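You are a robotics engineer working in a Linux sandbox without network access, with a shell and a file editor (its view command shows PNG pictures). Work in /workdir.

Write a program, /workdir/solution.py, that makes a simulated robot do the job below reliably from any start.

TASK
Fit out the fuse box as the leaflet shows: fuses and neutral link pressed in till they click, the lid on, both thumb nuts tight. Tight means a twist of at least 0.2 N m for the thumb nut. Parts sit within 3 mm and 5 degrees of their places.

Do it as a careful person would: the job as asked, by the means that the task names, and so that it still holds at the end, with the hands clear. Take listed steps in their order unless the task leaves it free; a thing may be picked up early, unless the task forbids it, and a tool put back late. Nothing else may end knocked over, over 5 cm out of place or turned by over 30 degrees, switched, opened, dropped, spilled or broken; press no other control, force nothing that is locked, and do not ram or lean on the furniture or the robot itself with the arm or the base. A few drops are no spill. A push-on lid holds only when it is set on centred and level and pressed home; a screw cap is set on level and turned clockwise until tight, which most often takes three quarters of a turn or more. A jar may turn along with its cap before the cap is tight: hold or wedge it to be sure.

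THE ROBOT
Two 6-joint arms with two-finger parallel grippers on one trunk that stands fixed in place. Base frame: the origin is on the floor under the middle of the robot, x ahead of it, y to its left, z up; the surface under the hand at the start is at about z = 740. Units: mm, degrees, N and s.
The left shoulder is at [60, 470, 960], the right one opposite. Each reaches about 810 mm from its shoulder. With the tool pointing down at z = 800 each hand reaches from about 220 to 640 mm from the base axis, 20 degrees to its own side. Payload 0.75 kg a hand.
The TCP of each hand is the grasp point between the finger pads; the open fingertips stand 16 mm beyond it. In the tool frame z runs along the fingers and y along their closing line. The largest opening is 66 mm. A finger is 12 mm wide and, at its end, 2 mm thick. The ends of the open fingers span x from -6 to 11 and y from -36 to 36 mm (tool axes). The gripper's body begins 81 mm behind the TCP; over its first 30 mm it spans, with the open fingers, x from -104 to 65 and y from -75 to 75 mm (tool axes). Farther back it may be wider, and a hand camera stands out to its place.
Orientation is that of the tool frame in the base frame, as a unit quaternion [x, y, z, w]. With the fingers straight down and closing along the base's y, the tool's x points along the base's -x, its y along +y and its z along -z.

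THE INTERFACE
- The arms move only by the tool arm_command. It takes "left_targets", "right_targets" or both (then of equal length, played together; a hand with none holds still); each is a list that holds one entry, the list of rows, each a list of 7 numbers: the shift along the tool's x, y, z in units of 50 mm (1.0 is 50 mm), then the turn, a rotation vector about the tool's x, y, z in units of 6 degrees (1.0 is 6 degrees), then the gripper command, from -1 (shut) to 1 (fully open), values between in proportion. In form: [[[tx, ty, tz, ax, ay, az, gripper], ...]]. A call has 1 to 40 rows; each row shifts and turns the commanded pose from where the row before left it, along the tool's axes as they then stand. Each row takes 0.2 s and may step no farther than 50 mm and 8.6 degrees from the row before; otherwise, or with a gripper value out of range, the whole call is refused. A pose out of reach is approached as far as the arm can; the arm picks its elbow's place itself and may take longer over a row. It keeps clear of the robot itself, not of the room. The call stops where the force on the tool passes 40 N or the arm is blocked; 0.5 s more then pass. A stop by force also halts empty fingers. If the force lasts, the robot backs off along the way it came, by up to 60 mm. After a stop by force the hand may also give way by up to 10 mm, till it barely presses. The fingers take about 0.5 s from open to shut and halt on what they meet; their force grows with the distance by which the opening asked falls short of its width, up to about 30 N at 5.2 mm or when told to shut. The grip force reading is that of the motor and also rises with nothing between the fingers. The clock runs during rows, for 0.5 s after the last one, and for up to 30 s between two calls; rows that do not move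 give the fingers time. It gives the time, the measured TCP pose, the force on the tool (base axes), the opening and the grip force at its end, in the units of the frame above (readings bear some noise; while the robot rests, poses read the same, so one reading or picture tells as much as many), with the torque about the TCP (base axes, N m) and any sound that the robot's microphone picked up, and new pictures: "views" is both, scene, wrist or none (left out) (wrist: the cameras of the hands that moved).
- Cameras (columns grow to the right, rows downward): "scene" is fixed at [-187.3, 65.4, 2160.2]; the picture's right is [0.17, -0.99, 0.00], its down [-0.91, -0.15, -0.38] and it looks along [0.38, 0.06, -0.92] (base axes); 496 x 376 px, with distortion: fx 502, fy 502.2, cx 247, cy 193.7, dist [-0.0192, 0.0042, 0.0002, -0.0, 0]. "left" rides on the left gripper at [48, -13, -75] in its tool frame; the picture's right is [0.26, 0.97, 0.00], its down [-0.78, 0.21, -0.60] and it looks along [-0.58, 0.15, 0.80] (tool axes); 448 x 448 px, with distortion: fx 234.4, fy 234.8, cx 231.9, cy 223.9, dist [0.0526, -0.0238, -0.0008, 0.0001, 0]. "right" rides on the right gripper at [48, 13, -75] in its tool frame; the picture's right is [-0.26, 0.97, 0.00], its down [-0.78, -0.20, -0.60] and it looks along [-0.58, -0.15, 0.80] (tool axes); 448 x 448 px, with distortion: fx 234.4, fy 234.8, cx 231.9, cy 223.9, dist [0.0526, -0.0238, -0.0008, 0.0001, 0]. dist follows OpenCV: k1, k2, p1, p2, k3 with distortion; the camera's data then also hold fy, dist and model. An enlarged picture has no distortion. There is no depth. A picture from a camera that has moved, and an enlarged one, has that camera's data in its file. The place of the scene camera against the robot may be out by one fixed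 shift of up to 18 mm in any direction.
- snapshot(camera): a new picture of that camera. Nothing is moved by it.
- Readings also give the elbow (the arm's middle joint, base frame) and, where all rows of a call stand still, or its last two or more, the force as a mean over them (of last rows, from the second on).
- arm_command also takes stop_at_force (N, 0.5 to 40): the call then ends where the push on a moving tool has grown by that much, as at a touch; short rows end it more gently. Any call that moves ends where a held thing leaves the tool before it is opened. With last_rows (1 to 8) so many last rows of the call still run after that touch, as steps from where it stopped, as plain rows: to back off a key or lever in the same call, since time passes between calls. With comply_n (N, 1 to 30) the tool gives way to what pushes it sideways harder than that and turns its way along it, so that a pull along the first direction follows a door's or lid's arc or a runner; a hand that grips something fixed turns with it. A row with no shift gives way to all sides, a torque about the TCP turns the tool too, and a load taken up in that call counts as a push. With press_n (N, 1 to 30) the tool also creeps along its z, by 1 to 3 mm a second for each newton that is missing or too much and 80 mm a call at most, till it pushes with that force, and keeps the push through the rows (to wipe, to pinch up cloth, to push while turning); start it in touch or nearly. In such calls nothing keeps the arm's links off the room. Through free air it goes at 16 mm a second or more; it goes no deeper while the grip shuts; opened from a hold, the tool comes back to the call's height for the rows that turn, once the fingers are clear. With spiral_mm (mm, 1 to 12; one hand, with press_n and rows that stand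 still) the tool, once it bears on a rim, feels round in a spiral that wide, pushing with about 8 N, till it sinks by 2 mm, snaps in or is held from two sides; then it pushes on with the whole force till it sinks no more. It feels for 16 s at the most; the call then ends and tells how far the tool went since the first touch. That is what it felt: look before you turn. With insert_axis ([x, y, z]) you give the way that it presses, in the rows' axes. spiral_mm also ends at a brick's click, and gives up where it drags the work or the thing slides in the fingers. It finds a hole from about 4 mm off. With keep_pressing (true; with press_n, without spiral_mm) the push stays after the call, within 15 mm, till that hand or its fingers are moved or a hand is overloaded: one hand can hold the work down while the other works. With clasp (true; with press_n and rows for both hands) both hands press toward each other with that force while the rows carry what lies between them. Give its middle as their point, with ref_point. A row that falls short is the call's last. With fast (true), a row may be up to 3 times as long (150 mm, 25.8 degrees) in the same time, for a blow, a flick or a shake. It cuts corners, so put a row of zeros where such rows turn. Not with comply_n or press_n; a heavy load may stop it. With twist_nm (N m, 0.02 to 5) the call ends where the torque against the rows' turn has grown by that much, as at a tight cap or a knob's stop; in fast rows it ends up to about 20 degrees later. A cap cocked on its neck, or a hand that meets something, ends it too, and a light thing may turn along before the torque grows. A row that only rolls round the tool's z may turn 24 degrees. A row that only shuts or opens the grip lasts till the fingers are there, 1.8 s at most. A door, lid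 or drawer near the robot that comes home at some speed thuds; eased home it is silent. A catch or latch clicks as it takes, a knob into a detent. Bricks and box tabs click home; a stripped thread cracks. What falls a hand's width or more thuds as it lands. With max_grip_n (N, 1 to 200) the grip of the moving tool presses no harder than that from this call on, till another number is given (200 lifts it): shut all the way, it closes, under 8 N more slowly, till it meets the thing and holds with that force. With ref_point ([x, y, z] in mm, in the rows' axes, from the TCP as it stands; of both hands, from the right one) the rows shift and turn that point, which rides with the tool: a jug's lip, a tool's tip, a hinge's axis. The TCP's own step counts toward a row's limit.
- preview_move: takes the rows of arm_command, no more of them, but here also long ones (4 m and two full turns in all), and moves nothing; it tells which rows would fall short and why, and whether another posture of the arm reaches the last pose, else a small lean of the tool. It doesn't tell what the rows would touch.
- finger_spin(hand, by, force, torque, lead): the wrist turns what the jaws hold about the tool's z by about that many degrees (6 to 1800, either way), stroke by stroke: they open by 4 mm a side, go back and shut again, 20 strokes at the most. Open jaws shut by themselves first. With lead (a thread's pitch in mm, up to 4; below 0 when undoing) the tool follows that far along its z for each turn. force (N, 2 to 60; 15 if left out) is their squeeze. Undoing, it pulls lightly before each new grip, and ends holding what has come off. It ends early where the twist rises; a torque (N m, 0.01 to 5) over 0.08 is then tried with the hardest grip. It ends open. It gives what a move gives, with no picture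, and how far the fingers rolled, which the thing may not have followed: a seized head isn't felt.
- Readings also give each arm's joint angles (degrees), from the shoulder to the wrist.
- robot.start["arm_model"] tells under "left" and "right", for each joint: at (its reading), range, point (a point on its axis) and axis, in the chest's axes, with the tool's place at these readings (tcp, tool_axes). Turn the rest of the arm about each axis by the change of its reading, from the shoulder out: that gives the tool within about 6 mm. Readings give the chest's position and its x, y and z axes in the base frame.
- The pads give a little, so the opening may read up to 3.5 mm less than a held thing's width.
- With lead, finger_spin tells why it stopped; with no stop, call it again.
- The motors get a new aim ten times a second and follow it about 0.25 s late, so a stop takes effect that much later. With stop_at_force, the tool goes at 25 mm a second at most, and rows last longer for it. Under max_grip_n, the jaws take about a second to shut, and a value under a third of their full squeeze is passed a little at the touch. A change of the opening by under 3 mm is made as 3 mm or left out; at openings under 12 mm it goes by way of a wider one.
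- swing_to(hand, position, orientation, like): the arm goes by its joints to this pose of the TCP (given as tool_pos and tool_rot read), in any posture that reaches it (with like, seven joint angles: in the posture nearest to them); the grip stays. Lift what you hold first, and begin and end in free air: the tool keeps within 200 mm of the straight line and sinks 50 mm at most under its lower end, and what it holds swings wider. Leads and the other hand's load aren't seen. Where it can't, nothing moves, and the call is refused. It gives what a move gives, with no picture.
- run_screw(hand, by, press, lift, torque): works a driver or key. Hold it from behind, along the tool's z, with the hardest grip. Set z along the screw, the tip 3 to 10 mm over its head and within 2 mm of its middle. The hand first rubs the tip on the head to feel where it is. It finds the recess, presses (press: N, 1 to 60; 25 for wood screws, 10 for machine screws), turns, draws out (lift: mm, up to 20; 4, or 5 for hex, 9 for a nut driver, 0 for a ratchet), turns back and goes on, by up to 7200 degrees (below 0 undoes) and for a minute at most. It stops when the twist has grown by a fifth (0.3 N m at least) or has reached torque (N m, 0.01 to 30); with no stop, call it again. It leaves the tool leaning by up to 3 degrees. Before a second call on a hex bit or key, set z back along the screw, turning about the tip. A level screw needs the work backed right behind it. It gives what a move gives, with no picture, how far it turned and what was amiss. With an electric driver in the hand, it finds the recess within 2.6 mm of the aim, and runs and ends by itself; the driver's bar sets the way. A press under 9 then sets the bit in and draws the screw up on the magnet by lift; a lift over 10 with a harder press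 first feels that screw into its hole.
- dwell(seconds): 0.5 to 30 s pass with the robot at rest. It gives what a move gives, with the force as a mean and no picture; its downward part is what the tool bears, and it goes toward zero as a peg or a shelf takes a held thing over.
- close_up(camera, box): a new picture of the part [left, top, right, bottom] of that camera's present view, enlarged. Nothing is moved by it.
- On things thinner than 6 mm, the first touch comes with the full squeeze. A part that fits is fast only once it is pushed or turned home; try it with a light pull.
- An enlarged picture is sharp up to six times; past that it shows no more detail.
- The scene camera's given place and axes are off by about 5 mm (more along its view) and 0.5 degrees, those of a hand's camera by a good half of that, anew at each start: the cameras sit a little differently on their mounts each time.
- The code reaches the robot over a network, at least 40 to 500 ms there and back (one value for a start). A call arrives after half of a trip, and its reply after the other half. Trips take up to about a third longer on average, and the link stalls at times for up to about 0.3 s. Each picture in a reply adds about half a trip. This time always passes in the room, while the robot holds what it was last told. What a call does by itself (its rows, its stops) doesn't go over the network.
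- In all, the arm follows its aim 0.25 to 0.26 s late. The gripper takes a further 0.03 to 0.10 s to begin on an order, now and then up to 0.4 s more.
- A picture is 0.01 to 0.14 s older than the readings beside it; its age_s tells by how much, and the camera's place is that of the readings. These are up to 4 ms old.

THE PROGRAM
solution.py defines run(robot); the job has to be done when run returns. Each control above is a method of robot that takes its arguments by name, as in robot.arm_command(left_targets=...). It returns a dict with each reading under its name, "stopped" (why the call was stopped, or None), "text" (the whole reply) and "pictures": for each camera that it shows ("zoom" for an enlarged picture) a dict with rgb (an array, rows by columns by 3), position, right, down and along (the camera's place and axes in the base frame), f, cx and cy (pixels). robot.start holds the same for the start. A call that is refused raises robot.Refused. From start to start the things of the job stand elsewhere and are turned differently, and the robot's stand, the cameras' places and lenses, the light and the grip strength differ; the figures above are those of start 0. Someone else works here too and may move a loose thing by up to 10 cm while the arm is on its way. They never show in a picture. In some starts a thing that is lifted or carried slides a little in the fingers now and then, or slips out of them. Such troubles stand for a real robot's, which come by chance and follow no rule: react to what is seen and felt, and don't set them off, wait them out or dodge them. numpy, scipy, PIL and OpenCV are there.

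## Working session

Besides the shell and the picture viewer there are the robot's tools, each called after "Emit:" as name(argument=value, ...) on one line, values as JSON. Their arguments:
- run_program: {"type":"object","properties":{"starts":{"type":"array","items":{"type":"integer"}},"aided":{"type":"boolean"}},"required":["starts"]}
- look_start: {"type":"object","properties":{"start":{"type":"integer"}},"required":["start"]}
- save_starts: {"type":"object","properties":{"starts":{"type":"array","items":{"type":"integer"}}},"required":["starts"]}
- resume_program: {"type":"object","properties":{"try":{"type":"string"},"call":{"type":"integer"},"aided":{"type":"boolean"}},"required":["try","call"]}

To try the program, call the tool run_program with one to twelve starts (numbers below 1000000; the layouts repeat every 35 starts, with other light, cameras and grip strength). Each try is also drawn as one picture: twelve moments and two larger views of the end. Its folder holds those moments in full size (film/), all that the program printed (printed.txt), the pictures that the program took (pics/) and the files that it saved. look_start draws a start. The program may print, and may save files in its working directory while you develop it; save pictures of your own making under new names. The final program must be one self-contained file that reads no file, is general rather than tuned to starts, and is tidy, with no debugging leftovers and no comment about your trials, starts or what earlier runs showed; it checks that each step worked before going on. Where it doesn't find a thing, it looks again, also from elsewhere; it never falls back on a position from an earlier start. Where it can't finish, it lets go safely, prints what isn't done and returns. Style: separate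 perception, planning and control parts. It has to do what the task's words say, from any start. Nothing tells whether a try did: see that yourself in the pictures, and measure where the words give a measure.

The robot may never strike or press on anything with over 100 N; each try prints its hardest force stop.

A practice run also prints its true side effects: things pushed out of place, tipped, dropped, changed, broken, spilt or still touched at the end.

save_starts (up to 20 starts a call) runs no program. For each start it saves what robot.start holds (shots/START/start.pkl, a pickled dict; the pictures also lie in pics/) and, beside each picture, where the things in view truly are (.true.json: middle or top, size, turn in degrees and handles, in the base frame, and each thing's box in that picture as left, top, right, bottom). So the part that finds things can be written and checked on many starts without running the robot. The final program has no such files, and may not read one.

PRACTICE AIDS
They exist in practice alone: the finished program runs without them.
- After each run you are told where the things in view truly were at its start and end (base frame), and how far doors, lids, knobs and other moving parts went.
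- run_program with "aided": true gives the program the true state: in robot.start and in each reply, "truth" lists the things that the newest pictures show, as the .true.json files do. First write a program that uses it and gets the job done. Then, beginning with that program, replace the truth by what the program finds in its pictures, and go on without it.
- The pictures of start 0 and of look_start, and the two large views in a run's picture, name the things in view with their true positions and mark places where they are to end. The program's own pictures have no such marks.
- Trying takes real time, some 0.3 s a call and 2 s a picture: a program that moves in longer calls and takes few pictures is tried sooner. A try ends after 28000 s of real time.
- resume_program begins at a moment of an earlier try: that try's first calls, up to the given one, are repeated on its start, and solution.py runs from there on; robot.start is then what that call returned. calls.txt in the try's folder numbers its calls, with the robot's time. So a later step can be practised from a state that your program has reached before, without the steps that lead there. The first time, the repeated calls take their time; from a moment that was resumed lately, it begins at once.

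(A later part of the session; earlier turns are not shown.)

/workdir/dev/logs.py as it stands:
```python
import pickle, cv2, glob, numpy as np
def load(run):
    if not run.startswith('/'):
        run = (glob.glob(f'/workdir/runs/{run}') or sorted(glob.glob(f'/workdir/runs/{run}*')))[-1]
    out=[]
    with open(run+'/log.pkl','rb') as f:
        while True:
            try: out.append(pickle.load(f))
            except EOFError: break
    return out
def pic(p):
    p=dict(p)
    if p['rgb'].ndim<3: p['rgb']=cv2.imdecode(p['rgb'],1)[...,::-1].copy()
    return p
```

```bash
cd /workdir; sed -n 260,500p src/70_job.py; cat dev/harness.py dev/rec.py
```

```text
            seen = self.look(hand, thing, IN_SEAT)
            print(seat.name, seen, np.round(between(np.eye(4), miss()), 1))
            if not seat.clicks and (seen is False or not seat.holds(miss())):
                if seen is False and thing.kind is not PARTITION:
                    self.lose(thing)
                raise Trouble(f"the {thing.kind.name} doesn't sit in its place")
        thing.seat = seat

    def hover(self, hand, goal, offset):
        """Brings the held thing to an offset from its seat, just above the mouth, looking twice on the way."""
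        self.go_above(hand, shift(z=15) @ goal(offset))
        self.check_load(hand)
        hand.settle(shift(z=max(hand.above(goal(offset)), 8)) @ goal(offset), 4.0)
        if not hand.lower(shift(z=1) @ goal(offset), 30.0):
            raise Trouble(f"something is in the way of the {hand.load.kind.name}")
        self.check_load(hand)
        hand.settle(goal(offset), 1.2)

    def enter(self, hand, seat, goal, miss):
        """Leads the held thing into the mouth of its seat, more boldly each time that it meets the rim."""
        thing = hand.load
        terrain, costs = self.planner.terrain([thing]), {}
        for end in SIGNS:
            tools = np.array([goal(T) for T in seat.way_in(end, 0)[::4]])
            each = self.planner.tool_costs(hand.side, tools, np.full(len(tools), hand.drive.gap), terrain, 0)
            costs[end] = np.minimum(each, 60).mean() + 100 * (not hand.reaches(tools).all())
        ends = sorted(SIGNS, key=costs.get)
        for attempt in range(5):
            way = seat.way_in(ends[attempt % 2 if costs[ends[1]] < costs[ends[0]] + 5 else 0], 0.9 * attempt)
            self.hover(hand, goal, way[0])
            hand.trace([goal(T) for T in way[1:]], np.zeros((len(way) - 1, 3)))
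            if self.check_load(hand) and seat.receives(miss(), way[-1]):
                return
            hand.line(shift(z=max(seat.entry + 12 - miss()[2, 3], 8)) @ hand.pose, push=0)
        raise Trouble(f"the {thing.kind.name} didn't enter")

    def press(self, hand, seat, goal, miss, clicks):
        """Slides the held thing down its seat and presses it home, harder if need be."""
        for _ in range(2):
            if hand.above(goal()) > 4 or np.linalg.norm(between(hand.pose, goal())[:2]) > 1.2:
                hand.line(goal(shift(z=min(3, hand.above(goal())))), 3.0, 0)
        hand.line(goal(shift(z=-1)), 2.0, 4.0, 3)
        for force in seat.presses:
            with contextlib.suppress(Trouble):
                hand.line(hand.pose, push=force, least=6)
            hand.ease()
            self.check_load(hand)
            print(seat.name, "held", force, np.round(between(np.eye(4), miss()), 1), hand.drive.clicks - clicks)
            if hand.drive.clicks > clicks if seat.clicks else seat.holds(miss(), 0.65):
                return
            hand.line(goal(shift(z=miss()[2, 3] - 1)), push=4.0, least=3)
        hand.ease()
        if not seat.holds(miss(), 0.4 if seat.clicks else 1.5):
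            raise Trouble(f"the {hand.load.kind.name} didn't go home")

    def catch_thread(self, hand, seat, goal):
        """Sets the held nut on its stud and gives it a first turn, after which it has to resist a pull."""
        for _ in range(4):
            self.hover(hand, goal, shift(z=seat.entry + 4))
            hand.line(goal(shift(z=seat.entry - 4)), 2.0, 2.0)
            hand.roll(hand.roll_room(), twist_nm=TIGHT / 2)
            low = hand.pose
            hand.line(low, push=-9.0, least=4)
            if hand.above(low) < 3.5:
                return hand.line(low, push=0, least=3)
            hand.line(shift(z=12) @ hand.pose, push=0)
        raise Trouble("the thumb nut didn't catch on its thread")

    def regrip(self, hand, seat, squeeze):
        """Rolls the open fingers back round a nut on its stud and shuts them again."""
        hand.open(NUT_WIDTH + 14)
        hand.roll(hand.roll_room() - 2 * ROLL_LIMIT)
        T = self.world.box.pose @ seat.pose @ ROUND_NUT
        hand.settle(T @ turn(z=heading(inv(T) @ hand.pose)), 1.6, 2)
        if abs(hand.shut(squeeze) - NUT_WIDTH + 1.5) > 3.5:
            raise Trouble("the fingers didn't close on the thumb nut")

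    def screw_down(self, hand, seat):
        """Runs a nut down with a light grip, which slips when it is home, and tightens it with a firm one."""
        for _ in range(16):
            self.regrip(hand, seat, 12.0)
            if not hand.roll(hand.roll_room(), twist_nm=0.1):
                self.regrip(hand, seat, FULL_SQUEEZE)
                for step in range(8):
                    hand.roll(6.0, 3.5)
                    if hand.drive.twist > (TIGHT if step < 6 else 0.8 * TIGHT):
                        return
        raise Trouble("the thumb nut doesn't get tight")

    def tighten(self, nut):
        """Screws a nut that has caught on its stud all the way down."""
        seat, T = nut.seat, self.world.box.pose @ nut.seat.pose @ ROUND_NUT
        hand = min(self.hands.values(), key=lambda h: (h.parked, np.linalg.norm(h.drive.kinematics.shoulder - T[:3, 3])))
        if hand.parked:
            hand.open(NUT_WIDTH + 14)
            self.go_above(hand, shift(z=30) @ T @ turn(z=hand.roll_room(T) - 2 * ROLL_LIMIT))
            if not self.look(hand, nut, IN_SEAT):
                self.lose(nut)
                raise Trouble("the thumb nut has come off")
        self.screw_down(hand, seat)
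        hand.open(NUT_WIDTH + 14)
        nut.put(self.world.box, seat.pose, spread(1.0, 1.0))
        self.withdraw(hand)
        seen = self.look(hand, nut, IN_SEAT)
        print(seat.name, seen, np.round(between(seat.pose, nut.local), 1))

    @staticmethod
    def lose(thing):
        thing.known, thing.seat = False, None
        thing.ride(None)

    def recover(self):
        """Gets the hands free after a step went wrong, and takes stock."""
        for hand in self.hands.values():
            if hand.parked:
                continue
            if hand.load and not hand.holds():
                self.lose(hand.load)
                hand.carry(None)
            if hand.load is None and hand.drive.jaws < -0.99:
                hand.open(max(hand.drive.gap + 7, 14))
            self.withdraw(hand)
        if not self.held():
            self.survey()

    # ---- the steps

    def held(self):
        return {hand.load: (hand.side, hand.grip) for hand in self.hands.values() if hand.load}

    def choose(self, seat):
        """The first move for the thing that is easiest to bring to a seat, and that thing."""
        held = self.held()
        options = [(self.planner.next_move(thing, seat, self.planner.terrain([thing]), held.get(thing)), thing)
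                   for thing in held or self.world.all(seat.kind) if thing.known and thing.seat is None]
        options = [option for option in options if option[0]]
        if not options:
            raise Trouble(f"no way to bring a {seat.kind.name} to its seat")
        return min(options, key=lambda option: option[0].cost)

    def carry(self, seat, move, thing):
        hand = self.hands[move.side]
        if hand.load is None:
            self.take(hand, thing, move.grip)
        if hand.load is None:
            return
        if move.final:
            self.fit(hand, seat, move.target)
        elif move.onward:
            self.hand_over(hand, move)
        else:
            self.put_down(hand, move.target)

    def advance(self, seat):
        """Makes the next move toward filling a seat. Tells whether it is done."""
        for thing in self.world.things:
            if thing.seat is seat:
                if thing.kind is NUT:
                    self.tighten(thing)
                return True
        self.carry(seat, *self.choose(seat))
        return False

    def ready_nuts(self):
        """Moves a nut that the lid would be in the way of. Tells whether there was none."""
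        world, planner = self.world, self.planner
        lidded = [(LID.shape.solids, world.box.pose @ LID_SEAT.pose)]
        for nut, seat in zip(world.all(NUT), STEPS[-1]):
            if nut.known and self.held().keys() <= {nut}:
                later = planner.terrain([nut, *world.all(LID)], lidded)
                early = planner.next_move(nut, seat, planner.terrain([nut]), self.held().get(nut), later)
                late = planner.next_move(nut, seat, later)
                if early and not early.final and (self.held() or late is None or early.cost < late.cost - 3):
                    self.carry(seat, early, nut)
                    return False
        return True

    def persist(self, name, step):
        """Repeats a step until it is done, and recovers from trouble in between. Tells whether it got done."""
        setbacks = 0
        for _ in range(16):
            try:
                if self.upset:
                    self.recover()
                self.upset = False
                if step():
                    return True
            except Trouble as trouble:
                print(f"{name}: {trouble}")
                setbacks, self.upset = setbacks + 1, True
                if setbacks > 5:
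                    break
        return False

    def get_ready(self):
        """Finds the things and tunes both hands to the pictures."""
        self.survey()
        if not (self.world.rack.known and self.world.box.known):
            raise Trouble("the fuse box or the rack isn't to be seen")
        self.calibrate(self.hands["right"], self.world.rack, 2)
        self.calibrate(self.hands["left"], self.world.box, 3)
        return True

    def let_go(self):
        """Puts down whatever is still held and takes the hands away."""
        for thing, (side, grip) in self.held().items():
            self.put_down(self.hands[side], self.planner.resting_place(side, thing, grip))
        for hand in self.hands.values():
            self.park(hand)
        return True

    def work(self):
        seats = list(itertools.chain(*STEPS))
        if self.world.table is not None or self.persist("getting ready", self.get_ready):
            for seat in seats:
                if seat in self.done:
                    continue
                if seat is LID_SEAT:
                    self.persist("thumb nuts", self.ready_nuts)
                if not self.persist(seat.name, lambda: self.advance(seat)):
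                    break
                self.done.append(seat)
        self.persist("letting go", self.let_go)
        left = [seat.name for seat in seats if seat not in self.done]
        print("Not done: " + ", ".join(left) if left else "The fuse box is fitted out.")


def run(robot):
    Job(robot).work()

# ---------------------------------------------------------------- development harness
import time as _time, glob as _glob, traceback as _tb, json as _json, os as _os
np.set_printoptions(precision=1, suppress=True, linewidth=170)
_G = globals()
def _constants():
    c = {'class:' + k: v for k, v in _G.items() if isinstance(v, type) and v.__module__ == Job.__module__}
    for k, v in _G.items():
        if isinstance(v, Kind):
            c['kind:' + k] = v; c['shape:' + k] = v.shape
            for i, g in enumerate(v.grips): c[f'grip:{k}:{i}'] = g
    for s in itertools.chain(*STEPS): c['seat:' + s.name] = s
    return c
def _save(job, path):
    ids = {id(v): k for k, v in _constants().items()}; ids[id(job.robot)] = 'robot'
    class P(_pickle.Pickler):
        def persistent_id(self, o): return ids.get(id(o))
    for h in job.hands.values(): h.drive.reply = {k: v for k, v in h.drive.reply.items() if k != 'pictures'}
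    with open(path, 'wb') as f: P(f).dump(job)
def _load(path, robot):
    c = _constants(); c['robot'] = robot
    class U(_pickle.Unpickler):
        def persistent_load(self, k): return c[k]
    with open(path, 'rb') as f: return U(f).load()
_S = dict(robot=None, log=None, t0=0, job=None)
def _say(*a):
    print(f"{_S['robot'].n:4d} {_time.time() - _S['t0']:5.0f}s", *a, file=_S['log'], flush=True)
def _wrap(cls, name, before=None, after=None):
    if not hasattr(cls, name): return
    fn = getattr(cls, name)
    def w(*a, **k):
        if before: before(*a, **k)
        r = fn(*a, **k)
        if after: after(r, *a, **k)
        return r
    setattr(cls, name, w)
def _name(world, frame):
    return f'{frame.kind.name}#{world.things.index(frame)}' if isinstance(frame, Thing) else 'fingers'
def _after_match(fit, world, view, camera, frame, shape, others, leeway=None, *a, **k):
    if fit.count < 8: return
    guess = frame.seen_from(camera)[0]; d = between(guess, fit.pose); R = camera.pose[:3, :3]
    _S['robot'].note('match', name=_name(world, frame), guess=guess, fit=fit.pose, support=fit.support, count=fit.count, camera=camera.pose,
                     things=[(t.kind.name, t.pose) for t in world.things if t.known], tools={s: (h.pose, h.drive.gap) for s, h in _S['job'].hands.items()})
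    _say(f"      see{'+' if leeway is not None else ' '} {_name(world, frame):18s} sup {fit.support:.2f} n {fit.count:3d} d", np.r_[R @ d[:3], R @ d[3:]])
def _ck(job, *a, **k):
    r = _S['robot']
    r.dwell(seconds=0.5)
    _save(job, f"ck_{r.n}_{r.clock:.1f}.pkl")
def _lean(T): return int(round(np.sign(T[2, 0]) * angle(T[:3, 2], -EZ)))
def _after_follow(r, hand, path, push=None):
    push = None if push is None else push[-1]
    d = hand.drive; e = between(d.kinematics.forward(path[-1]), d.tool); rep = d.reply
    snd = [l for l in rep['text'].split('\n') if any(w in l.lower() for w in ('sound', 'click', 'thud', 'crack', 'hear'))]
    _say(f"    {hand.side[0]} rows {len(path):2d} at", hand.pose[:3, 3], 'miss', e, 'F', np.array(rep[hand.side + '_force']), f'gap {d.gap:.1f}', '' if push is None else f'push {push}', snd or '')
_wrap(World, 'match', after=_after_match)
_wrap(Hand, 'follow', after=_after_follow)
_wrap(Hand, 'roll', after=lambda r, h, deg, *a, **k: _say(f'    roll {deg:.0f}', r, 'at', h.pose[:3, 3], f'q6 {h.drive.posture[5]:.1f} T {h.drive.twist:.2f} gap {h.drive.gap}', h.drive.reply[h.side + '_force'], h.drive.reply['stopped'], h.drive.reply.get('heard'), [(t['centre'], t['yaw']) for t in h.drive.reply.get('truth', []) if 'nut' in t['name'] and t['centre'][2] > 800]))
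_wrap(Hand, 'shut', after=lambda r, h, *a: _say('   shut', r, h.drive.reply[h.side + '_gripper_force']))
for _n in ('choose', 'survey', 'fit', 'hand_over', 'screw_on'): _wrap(Job, _n, before=_ck if _n in ('choose',) else None)
for _n in ('survey', 'calibrate', 'put_down', 'hand_over', 'withdraw', 'park', 'recover', 'catch_thread', 'screw_down', 'enter', 'press', 'hover', 'inspect', 'release', 'tighten', 'let_go', 'ready_nuts'):
    _wrap(Job, _n, before=(lambda n: lambda job, *a, **k: _say('  ' + n, *[x.side for x in a if isinstance(x, Hand)]))(_n))
_wrap(Job, 'take', before=lambda job, hand, thing, grip: _say('TAKE', hand.side, _name(job.world, thing), apply(thing.pose, thing.shape.centre), 'width', grip.width, 'lean', _lean(thing.pose @ grip.pose), 'q', hand.tool.reading_for(thing.pose @ grip.pose)))
_wrap(Job, 'fit', before=lambda job, hand, seat, target: _say('FIT', hand.side, seat.name, 'lean', _lean(target @ hand.grip.pose), 'q', hand.tool.reading_for(target @ hand.grip.pose), 'offsets', hand.tool.offsets))
_wrap(Trouble, '__init__', before=lambda e, *a: _say('TROUBLE', *a))
def run(robot):
    robot = _Rec(robot); _S.update(robot=robot, log=open('dev.txt', 'w'), t0=_time.time())
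    try:
        if robot.start['clock'] > 1:
            f = sorted(_glob.glob(f"/workdir/runs/*/ck_*_{robot.start['clock']:.1f}.pkl"))
            cfg = _json.load(open('/workdir/dev/cfg.json')) if _os.path.exists('/workdir/dev/cfg.json') else {}
            f = f[-1] if f else cfg['ck']
            job = _load(f, robot); robot.n = int(f.split('ck_')[1].split('_')[0]); _say('resumed', f)
        else:
            job = Job(robot)
        _S['job'] = job
        cfg = _json.load(open('/workdir/dev/cfg.json')) if _os.path.exists('/workdir/dev/cfg.json') else {}
        _st = _os.getcwd().split('start')[-1]
        only = cfg.get('only', {}).get(_st)
        if only: job.done = [s for s in itertools.chain(*STEPS) if not any(o in s.name for o in only)]
        if cfg.get('script'): exec(open(cfg['script']).read(), dict(_G, job=job, robot=robot))
        else: job.work()
    except Exception:
        _say(_tb.format_exc()); print(_tb.format_exc()[-600:])
    print('calls', robot.n, 'real %.0f s' % (_time.time() - _S['t0']), 'cpu %.0f s' % _time.process_time())

# ---------------------------------------------------------------- development recorder
import pickle as _pickle
class _Rec:
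    def __init__(self, robot):
        self._r = robot
        self.start = robot.start
        self.Refused = robot.Refused
        self._f = open('log.pkl', 'wb')
        self.n = 0
        self._dump('start', {}, robot.start)
    def _dump(self, name, kw, rep):
        out = dict(rep); self.clock = rep.get('clock', getattr(self, '__dict__').get('clock', 0))
        if rep.get('pictures'):
            import cv2
            out['pictures'] = {k: {a: (cv2.imencode('.jpg', b[..., ::-1], [1, 97, cv2.IMWRITE_JPEG_SAMPLING_FACTOR, cv2.IMWRITE_JPEG_SAMPLING_FACTOR_444])[1] if a == 'rgb' else b) for a, b in v.items()} for k, v in rep['pictures'].items()}
        _pickle.dump((self.n, name, kw, out), self._f); self._f.flush()
    def note(self, tag, **kw):
        _pickle.dump((self.n, 'note:' + tag, kw, {}), self._f); self._f.flush()
    def __getattr__(self, name):
        fn = getattr(self._r, name)
        def call(**kw):
            self.n += 1
            rep = fn(**kw)
            self._dump(name, kw, rep)
            return rep
        return call
```

```bash
cd /workdir; cat dev/t10.py dev/core.py; ls shots | tr '\n' ' '
```

```text
from core import *
import time
start=load('007_start0')[0][3]
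arms={s:Kinematics(start,s) for s in SIDES}
KN={k.name:k for g in SEARCH_ORDER for k in g}
def world_from(s):
    W=World(); items=[]
    if os.path.exists(f'/workdir/tmp/found{s}.pkl'):
        items=pickle.load(open(f'/workdir/tmp/found{s}.pkl','rb')); b=items[2][1]
        off=np.array([23+50*round((b[0,3]-28)/50),50*round((b[1,3]-5)/50)])-b[:2,3]
        items=[(n,shift(*off)@T) for n,T in items]
    else:
        tr={}
        for f in glob.glob(f'/workdir/shots/{s}/pics/*.true.json'):
            for t in json.load(open(f))['things']: tr[t['name'],tuple(t['centre'])]=t
        P=np.array([t['centre'] for t in tr.values() if t['name']=='partition']).mean(0)
        items=[('rack',shift(P[0],P[1],740)),('fuse box',shift(P[0]-90,50*round((P[1]+237)/50),740))]
        for t in tr.values():
            n=t['name']; c=t['centre']
            if n=='partition': continue
            n={'box lid':'lid','blade fuse':'fuse','terminal cover':'green cover' if c[1]>200 else 'yellow cover'}.get(n,n)
            k=KN[n]; R=turn(z=t['yaw']+(90 if n in('lid','leaflet','fuse','neutral link') else 0))@k.rests[-1 if t['tilt']>45 else 0][0]
            m=apply(R,k.shape.centre if n!='leaflet' else (96,0,0))
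            items.append((n,shift(c[0]-m[0],c[1]-m[1],740)@R))
    for n,T in items:
        th=[t for t in W.all(KN[n]) if not t.known][0]; th.put(None,th.kind.settled(T),spread(1,1)); th.known=True
    for p,y in zip(W.all(PARTITION),RACK_SLOTS): p.put(W.rack,shift(0,y,6),spread(1,1)); p.known=True
    W.table=np.array([(180,-400),(900,-400),(900,760),(180,760)],np.float32)
    return W
def lean(T): 
    return np.sign(T[2,0])*angle(T[:3,2],-EZ)
if __name__=='__main__':
  for s in map(int,sys.argv[1:]):
    W=world_from(s); P=Planner(W,arms); t0=time.time(); out=[]; n=0
    for seat in sum(STEPS,[]):
        cands=[t for t in W.all(seat.kind) if t.known and t.seat is None]
        if not cands: out.append(seat.name[:9]+':none'); continue
        opts=[(P.next_move(t,seat,P.terrain([t])),t) for t in cands[:1]]
        m,t=opts[0]
        if seat.kind is NUT: m=P.next_move(t,seat,P.terrain([t]+W.all(LID)),later=P.terrain([t]))
        pass; txt=seat.name.replace('grommet','g').replace('partition','p').replace('thumb ','').replace('neutral ','').replace(' cover','')+':'
        held=None
        while m is not None:
            n+=1; txt+=f"{m.side[0].upper()}{m.cost:.0f}({lean(t.pose@m.grip.pose):.0f},{lean(m.target@m.grip.pose):.0f})"
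            t.put(None,m.target,spread(1,1))
            if m.final: break
            held=(SIDES[m.side=='left'],m.onward) if m.onward else None
            txt+='^' if held else '>'
            m=P.next_move(t,seat,P.terrain([t]),held)
        if m is None: txt+='FAIL'
        t.put(W.box,seat.pose,spread(1,1)); t.seat=seat; out.append(txt)
    print(s,'box y %.0f'%W.box.pose[1,3],'%.0fs'%(time.time()-t0),n,'moves',' '.join(out),flush=True)
import glob, sys, os
sys.path.insert(0,'/workdir/dev')
for _f in sorted(glob.glob('/workdir/src/*.py')):
    exec(compile(open(_f).read(), _f, 'exec'))
from logs import load, pic
import json, pickle
from PIL import Image
np.set_printoptions(precision=2, suppress=True, linewidth=170)
def ldpic(f):
    f=f[:-4] if f.endswith('.png') else f
    if not f.startswith('/'): 
        r,n=f.split('/'); f=sorted(glob.glob(f'/workdir/runs/{r}*/pics/{n}*.png'))[0][:-4]
    z=json.load(open(f+'.json')); z['rgb']=np.array(Image.open(f+'.png').convert('RGB')); return z
def overlay(view, items, scale=1.5, gain=1.0, text=None, others=None):
    im=cv2.resize(np.clip(view.rgb*float(gain),0,255).astype(np.uint8),None,fx=scale,fy=scale,interpolation=cv2.INTER_CUBIC)
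    for k,(shape,T) in enumerate(items):
        o=Outline(view,shape,T,items[:k]+items[k+1:]+list(others or []),3000)
        if not len(o): continue
        _,px,ac=o.place(T); off,q=o.measure(T,3)
        for p,a,e,qq in zip(px,ac,off,q):
            p=(p+0.5)*scale-0.5
            cv2.circle(im,(int(p[0]*16),int(p[1]*16)),12,(0,255,0) if abs(e)<1.5 and qq>0.3 else (255,0,255),-1,cv2.LINE_AA,4)
    if text: cv2.putText(im,text,(4,16),0,0.5,(255,255,0),1,cv2.LINE_AA)
    return im
def grid(ims,cols,out='/workdir/tmp/a.png'):
    w=max(i.shape[1] for i in ims); h=max(i.shape[0] for i in ims); rows=(len(ims)+cols-1)//cols
    S=np.zeros((h*rows,w*cols,3),np.uint8)
    for k,i in enumerate(ims): S[k//cols*h:k//cols*h+i.shape[0],k%cols*w:k%cols*w+i.shape[1]]=i
    Image.fromarray(S).save(out)
def bundle(make, p, free, obs, poses, priors=None, reaches=(6,4,3,2,2), psig=3.0, known_ground=True, verbose=True):
    """obs: list of dict(view, g=pose index, arg=make argument, others, pre=fixed transform before pose, post=after). priors: {g:(T,cov)}"""
    from scipy.spatial import cKDTree
    p=dict(p); poses=list(poses); n=len(free); p0=dict(p); priors=priors or {}
    for reach in reaches:
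        cache={}
        blocks=[]
        for ob in obs:
            arg=ob.get('arg'); mk=(lambda q:make(q)) if arg is None else (lambda q:make(q,arg))
            if arg not in cache:
                sh=mk(p); Ds=[]
                for k in free:
                    a=mk({**p,k:p[k]+0.02})
                    d,ix=cKDTree(np.c_[a.sample,a.first+a.second]).query(np.c_[sh.sample,sh.first+sh.second])
                    D=a.sample[ix]-sh.sample; D-=np.sum(D*sh.tangent,1)[:,None]*sh.tangent; D[np.linalg.norm(D,axis=1)>0.3]=0; Ds.append(D)
                cache[arg]=sh,Ds
            sh,Ds=cache[arg]; v=ob['view']; pre=ob.get('pre',np.eye(4)); T=pre@poses[ob['g']]
            o=Outline(v,sh,T,ob.get('others',()),4000,known_ground)
            if len(o)<8: continue
            off,q=o.measure(T,reach*ob.get('rs',1)); J=o.jacobian(T)@reframe(pre[:3,:3]); _,px,ac=o.place(T)
            Jp=np.array([np.sum((v.project(apply(T,o.point+D[o.index]))-px)*ac,1)/0.02 for D in Ds]).reshape(n,len(o)).T
            blocks.append((ob['g'],off,q*o.weight*ob.get('w',1),J,Jp,ob.get('rs',1)))
        m=n+6*len(poses); x=np.zeros(m)
        for sc in (reach,0.5*reach,0.35*reach,0.35*reach):
            H=np.diag(np.r_[np.full(n,1/psig**2),np.tile(np.repeat(1/np.square([30,10.]),3),len(poses))]); g=np.zeros(m)
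            g[:n]=np.array([p0[k]-p[k] for k in free])/psig**2
            for i,(T0,cov) in priors.items():
                ix=n+6*i+np.arange(6); I=np.linalg.inv(cov); H[np.ix_(ix,ix)]+=I; g[ix]-=I@between(T0,poses[i])
            for i,off,w,J,Jp,rs in blocks:
                ix=np.r_[np.arange(n),n+6*i+np.arange(6)]; A=np.c_[Jp,J]
                w=w/(1+((off-A@x[ix])/sc/rs)**2)**2
                H[np.ix_(ix,ix)]+=A.T*w@A; g[ix]+=A.T@(w*off)
            x=np.linalg.solve(H,g)
        for j,k in enumerate(free): p[k]+=x[j]
        poses=[nudge(T,x[n+6*i:n+6*i+6]) for i,T in enumerate(poses)]
    sd=np.sqrt(np.diag(np.linalg.inv(H)))[:n]
    if verbose: print(', '.join(f'{k}={p[k]:.2f}'+(f'(±{s:.1f})' if s>0.15 else '') for k,s in zip(free,sd)))
    return p,poses
def tool(r,side): return pose(r[side+'_tool_pos'],Rotation.from_quat(r[side+'_tool_rot']).as_matrix())
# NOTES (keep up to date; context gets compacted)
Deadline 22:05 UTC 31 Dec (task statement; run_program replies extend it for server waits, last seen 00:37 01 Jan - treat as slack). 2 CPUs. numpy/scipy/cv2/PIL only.
0 1 10 11 12 13 14 15 16 17 18 19 2 3 4 5 6 7 8 9 
```

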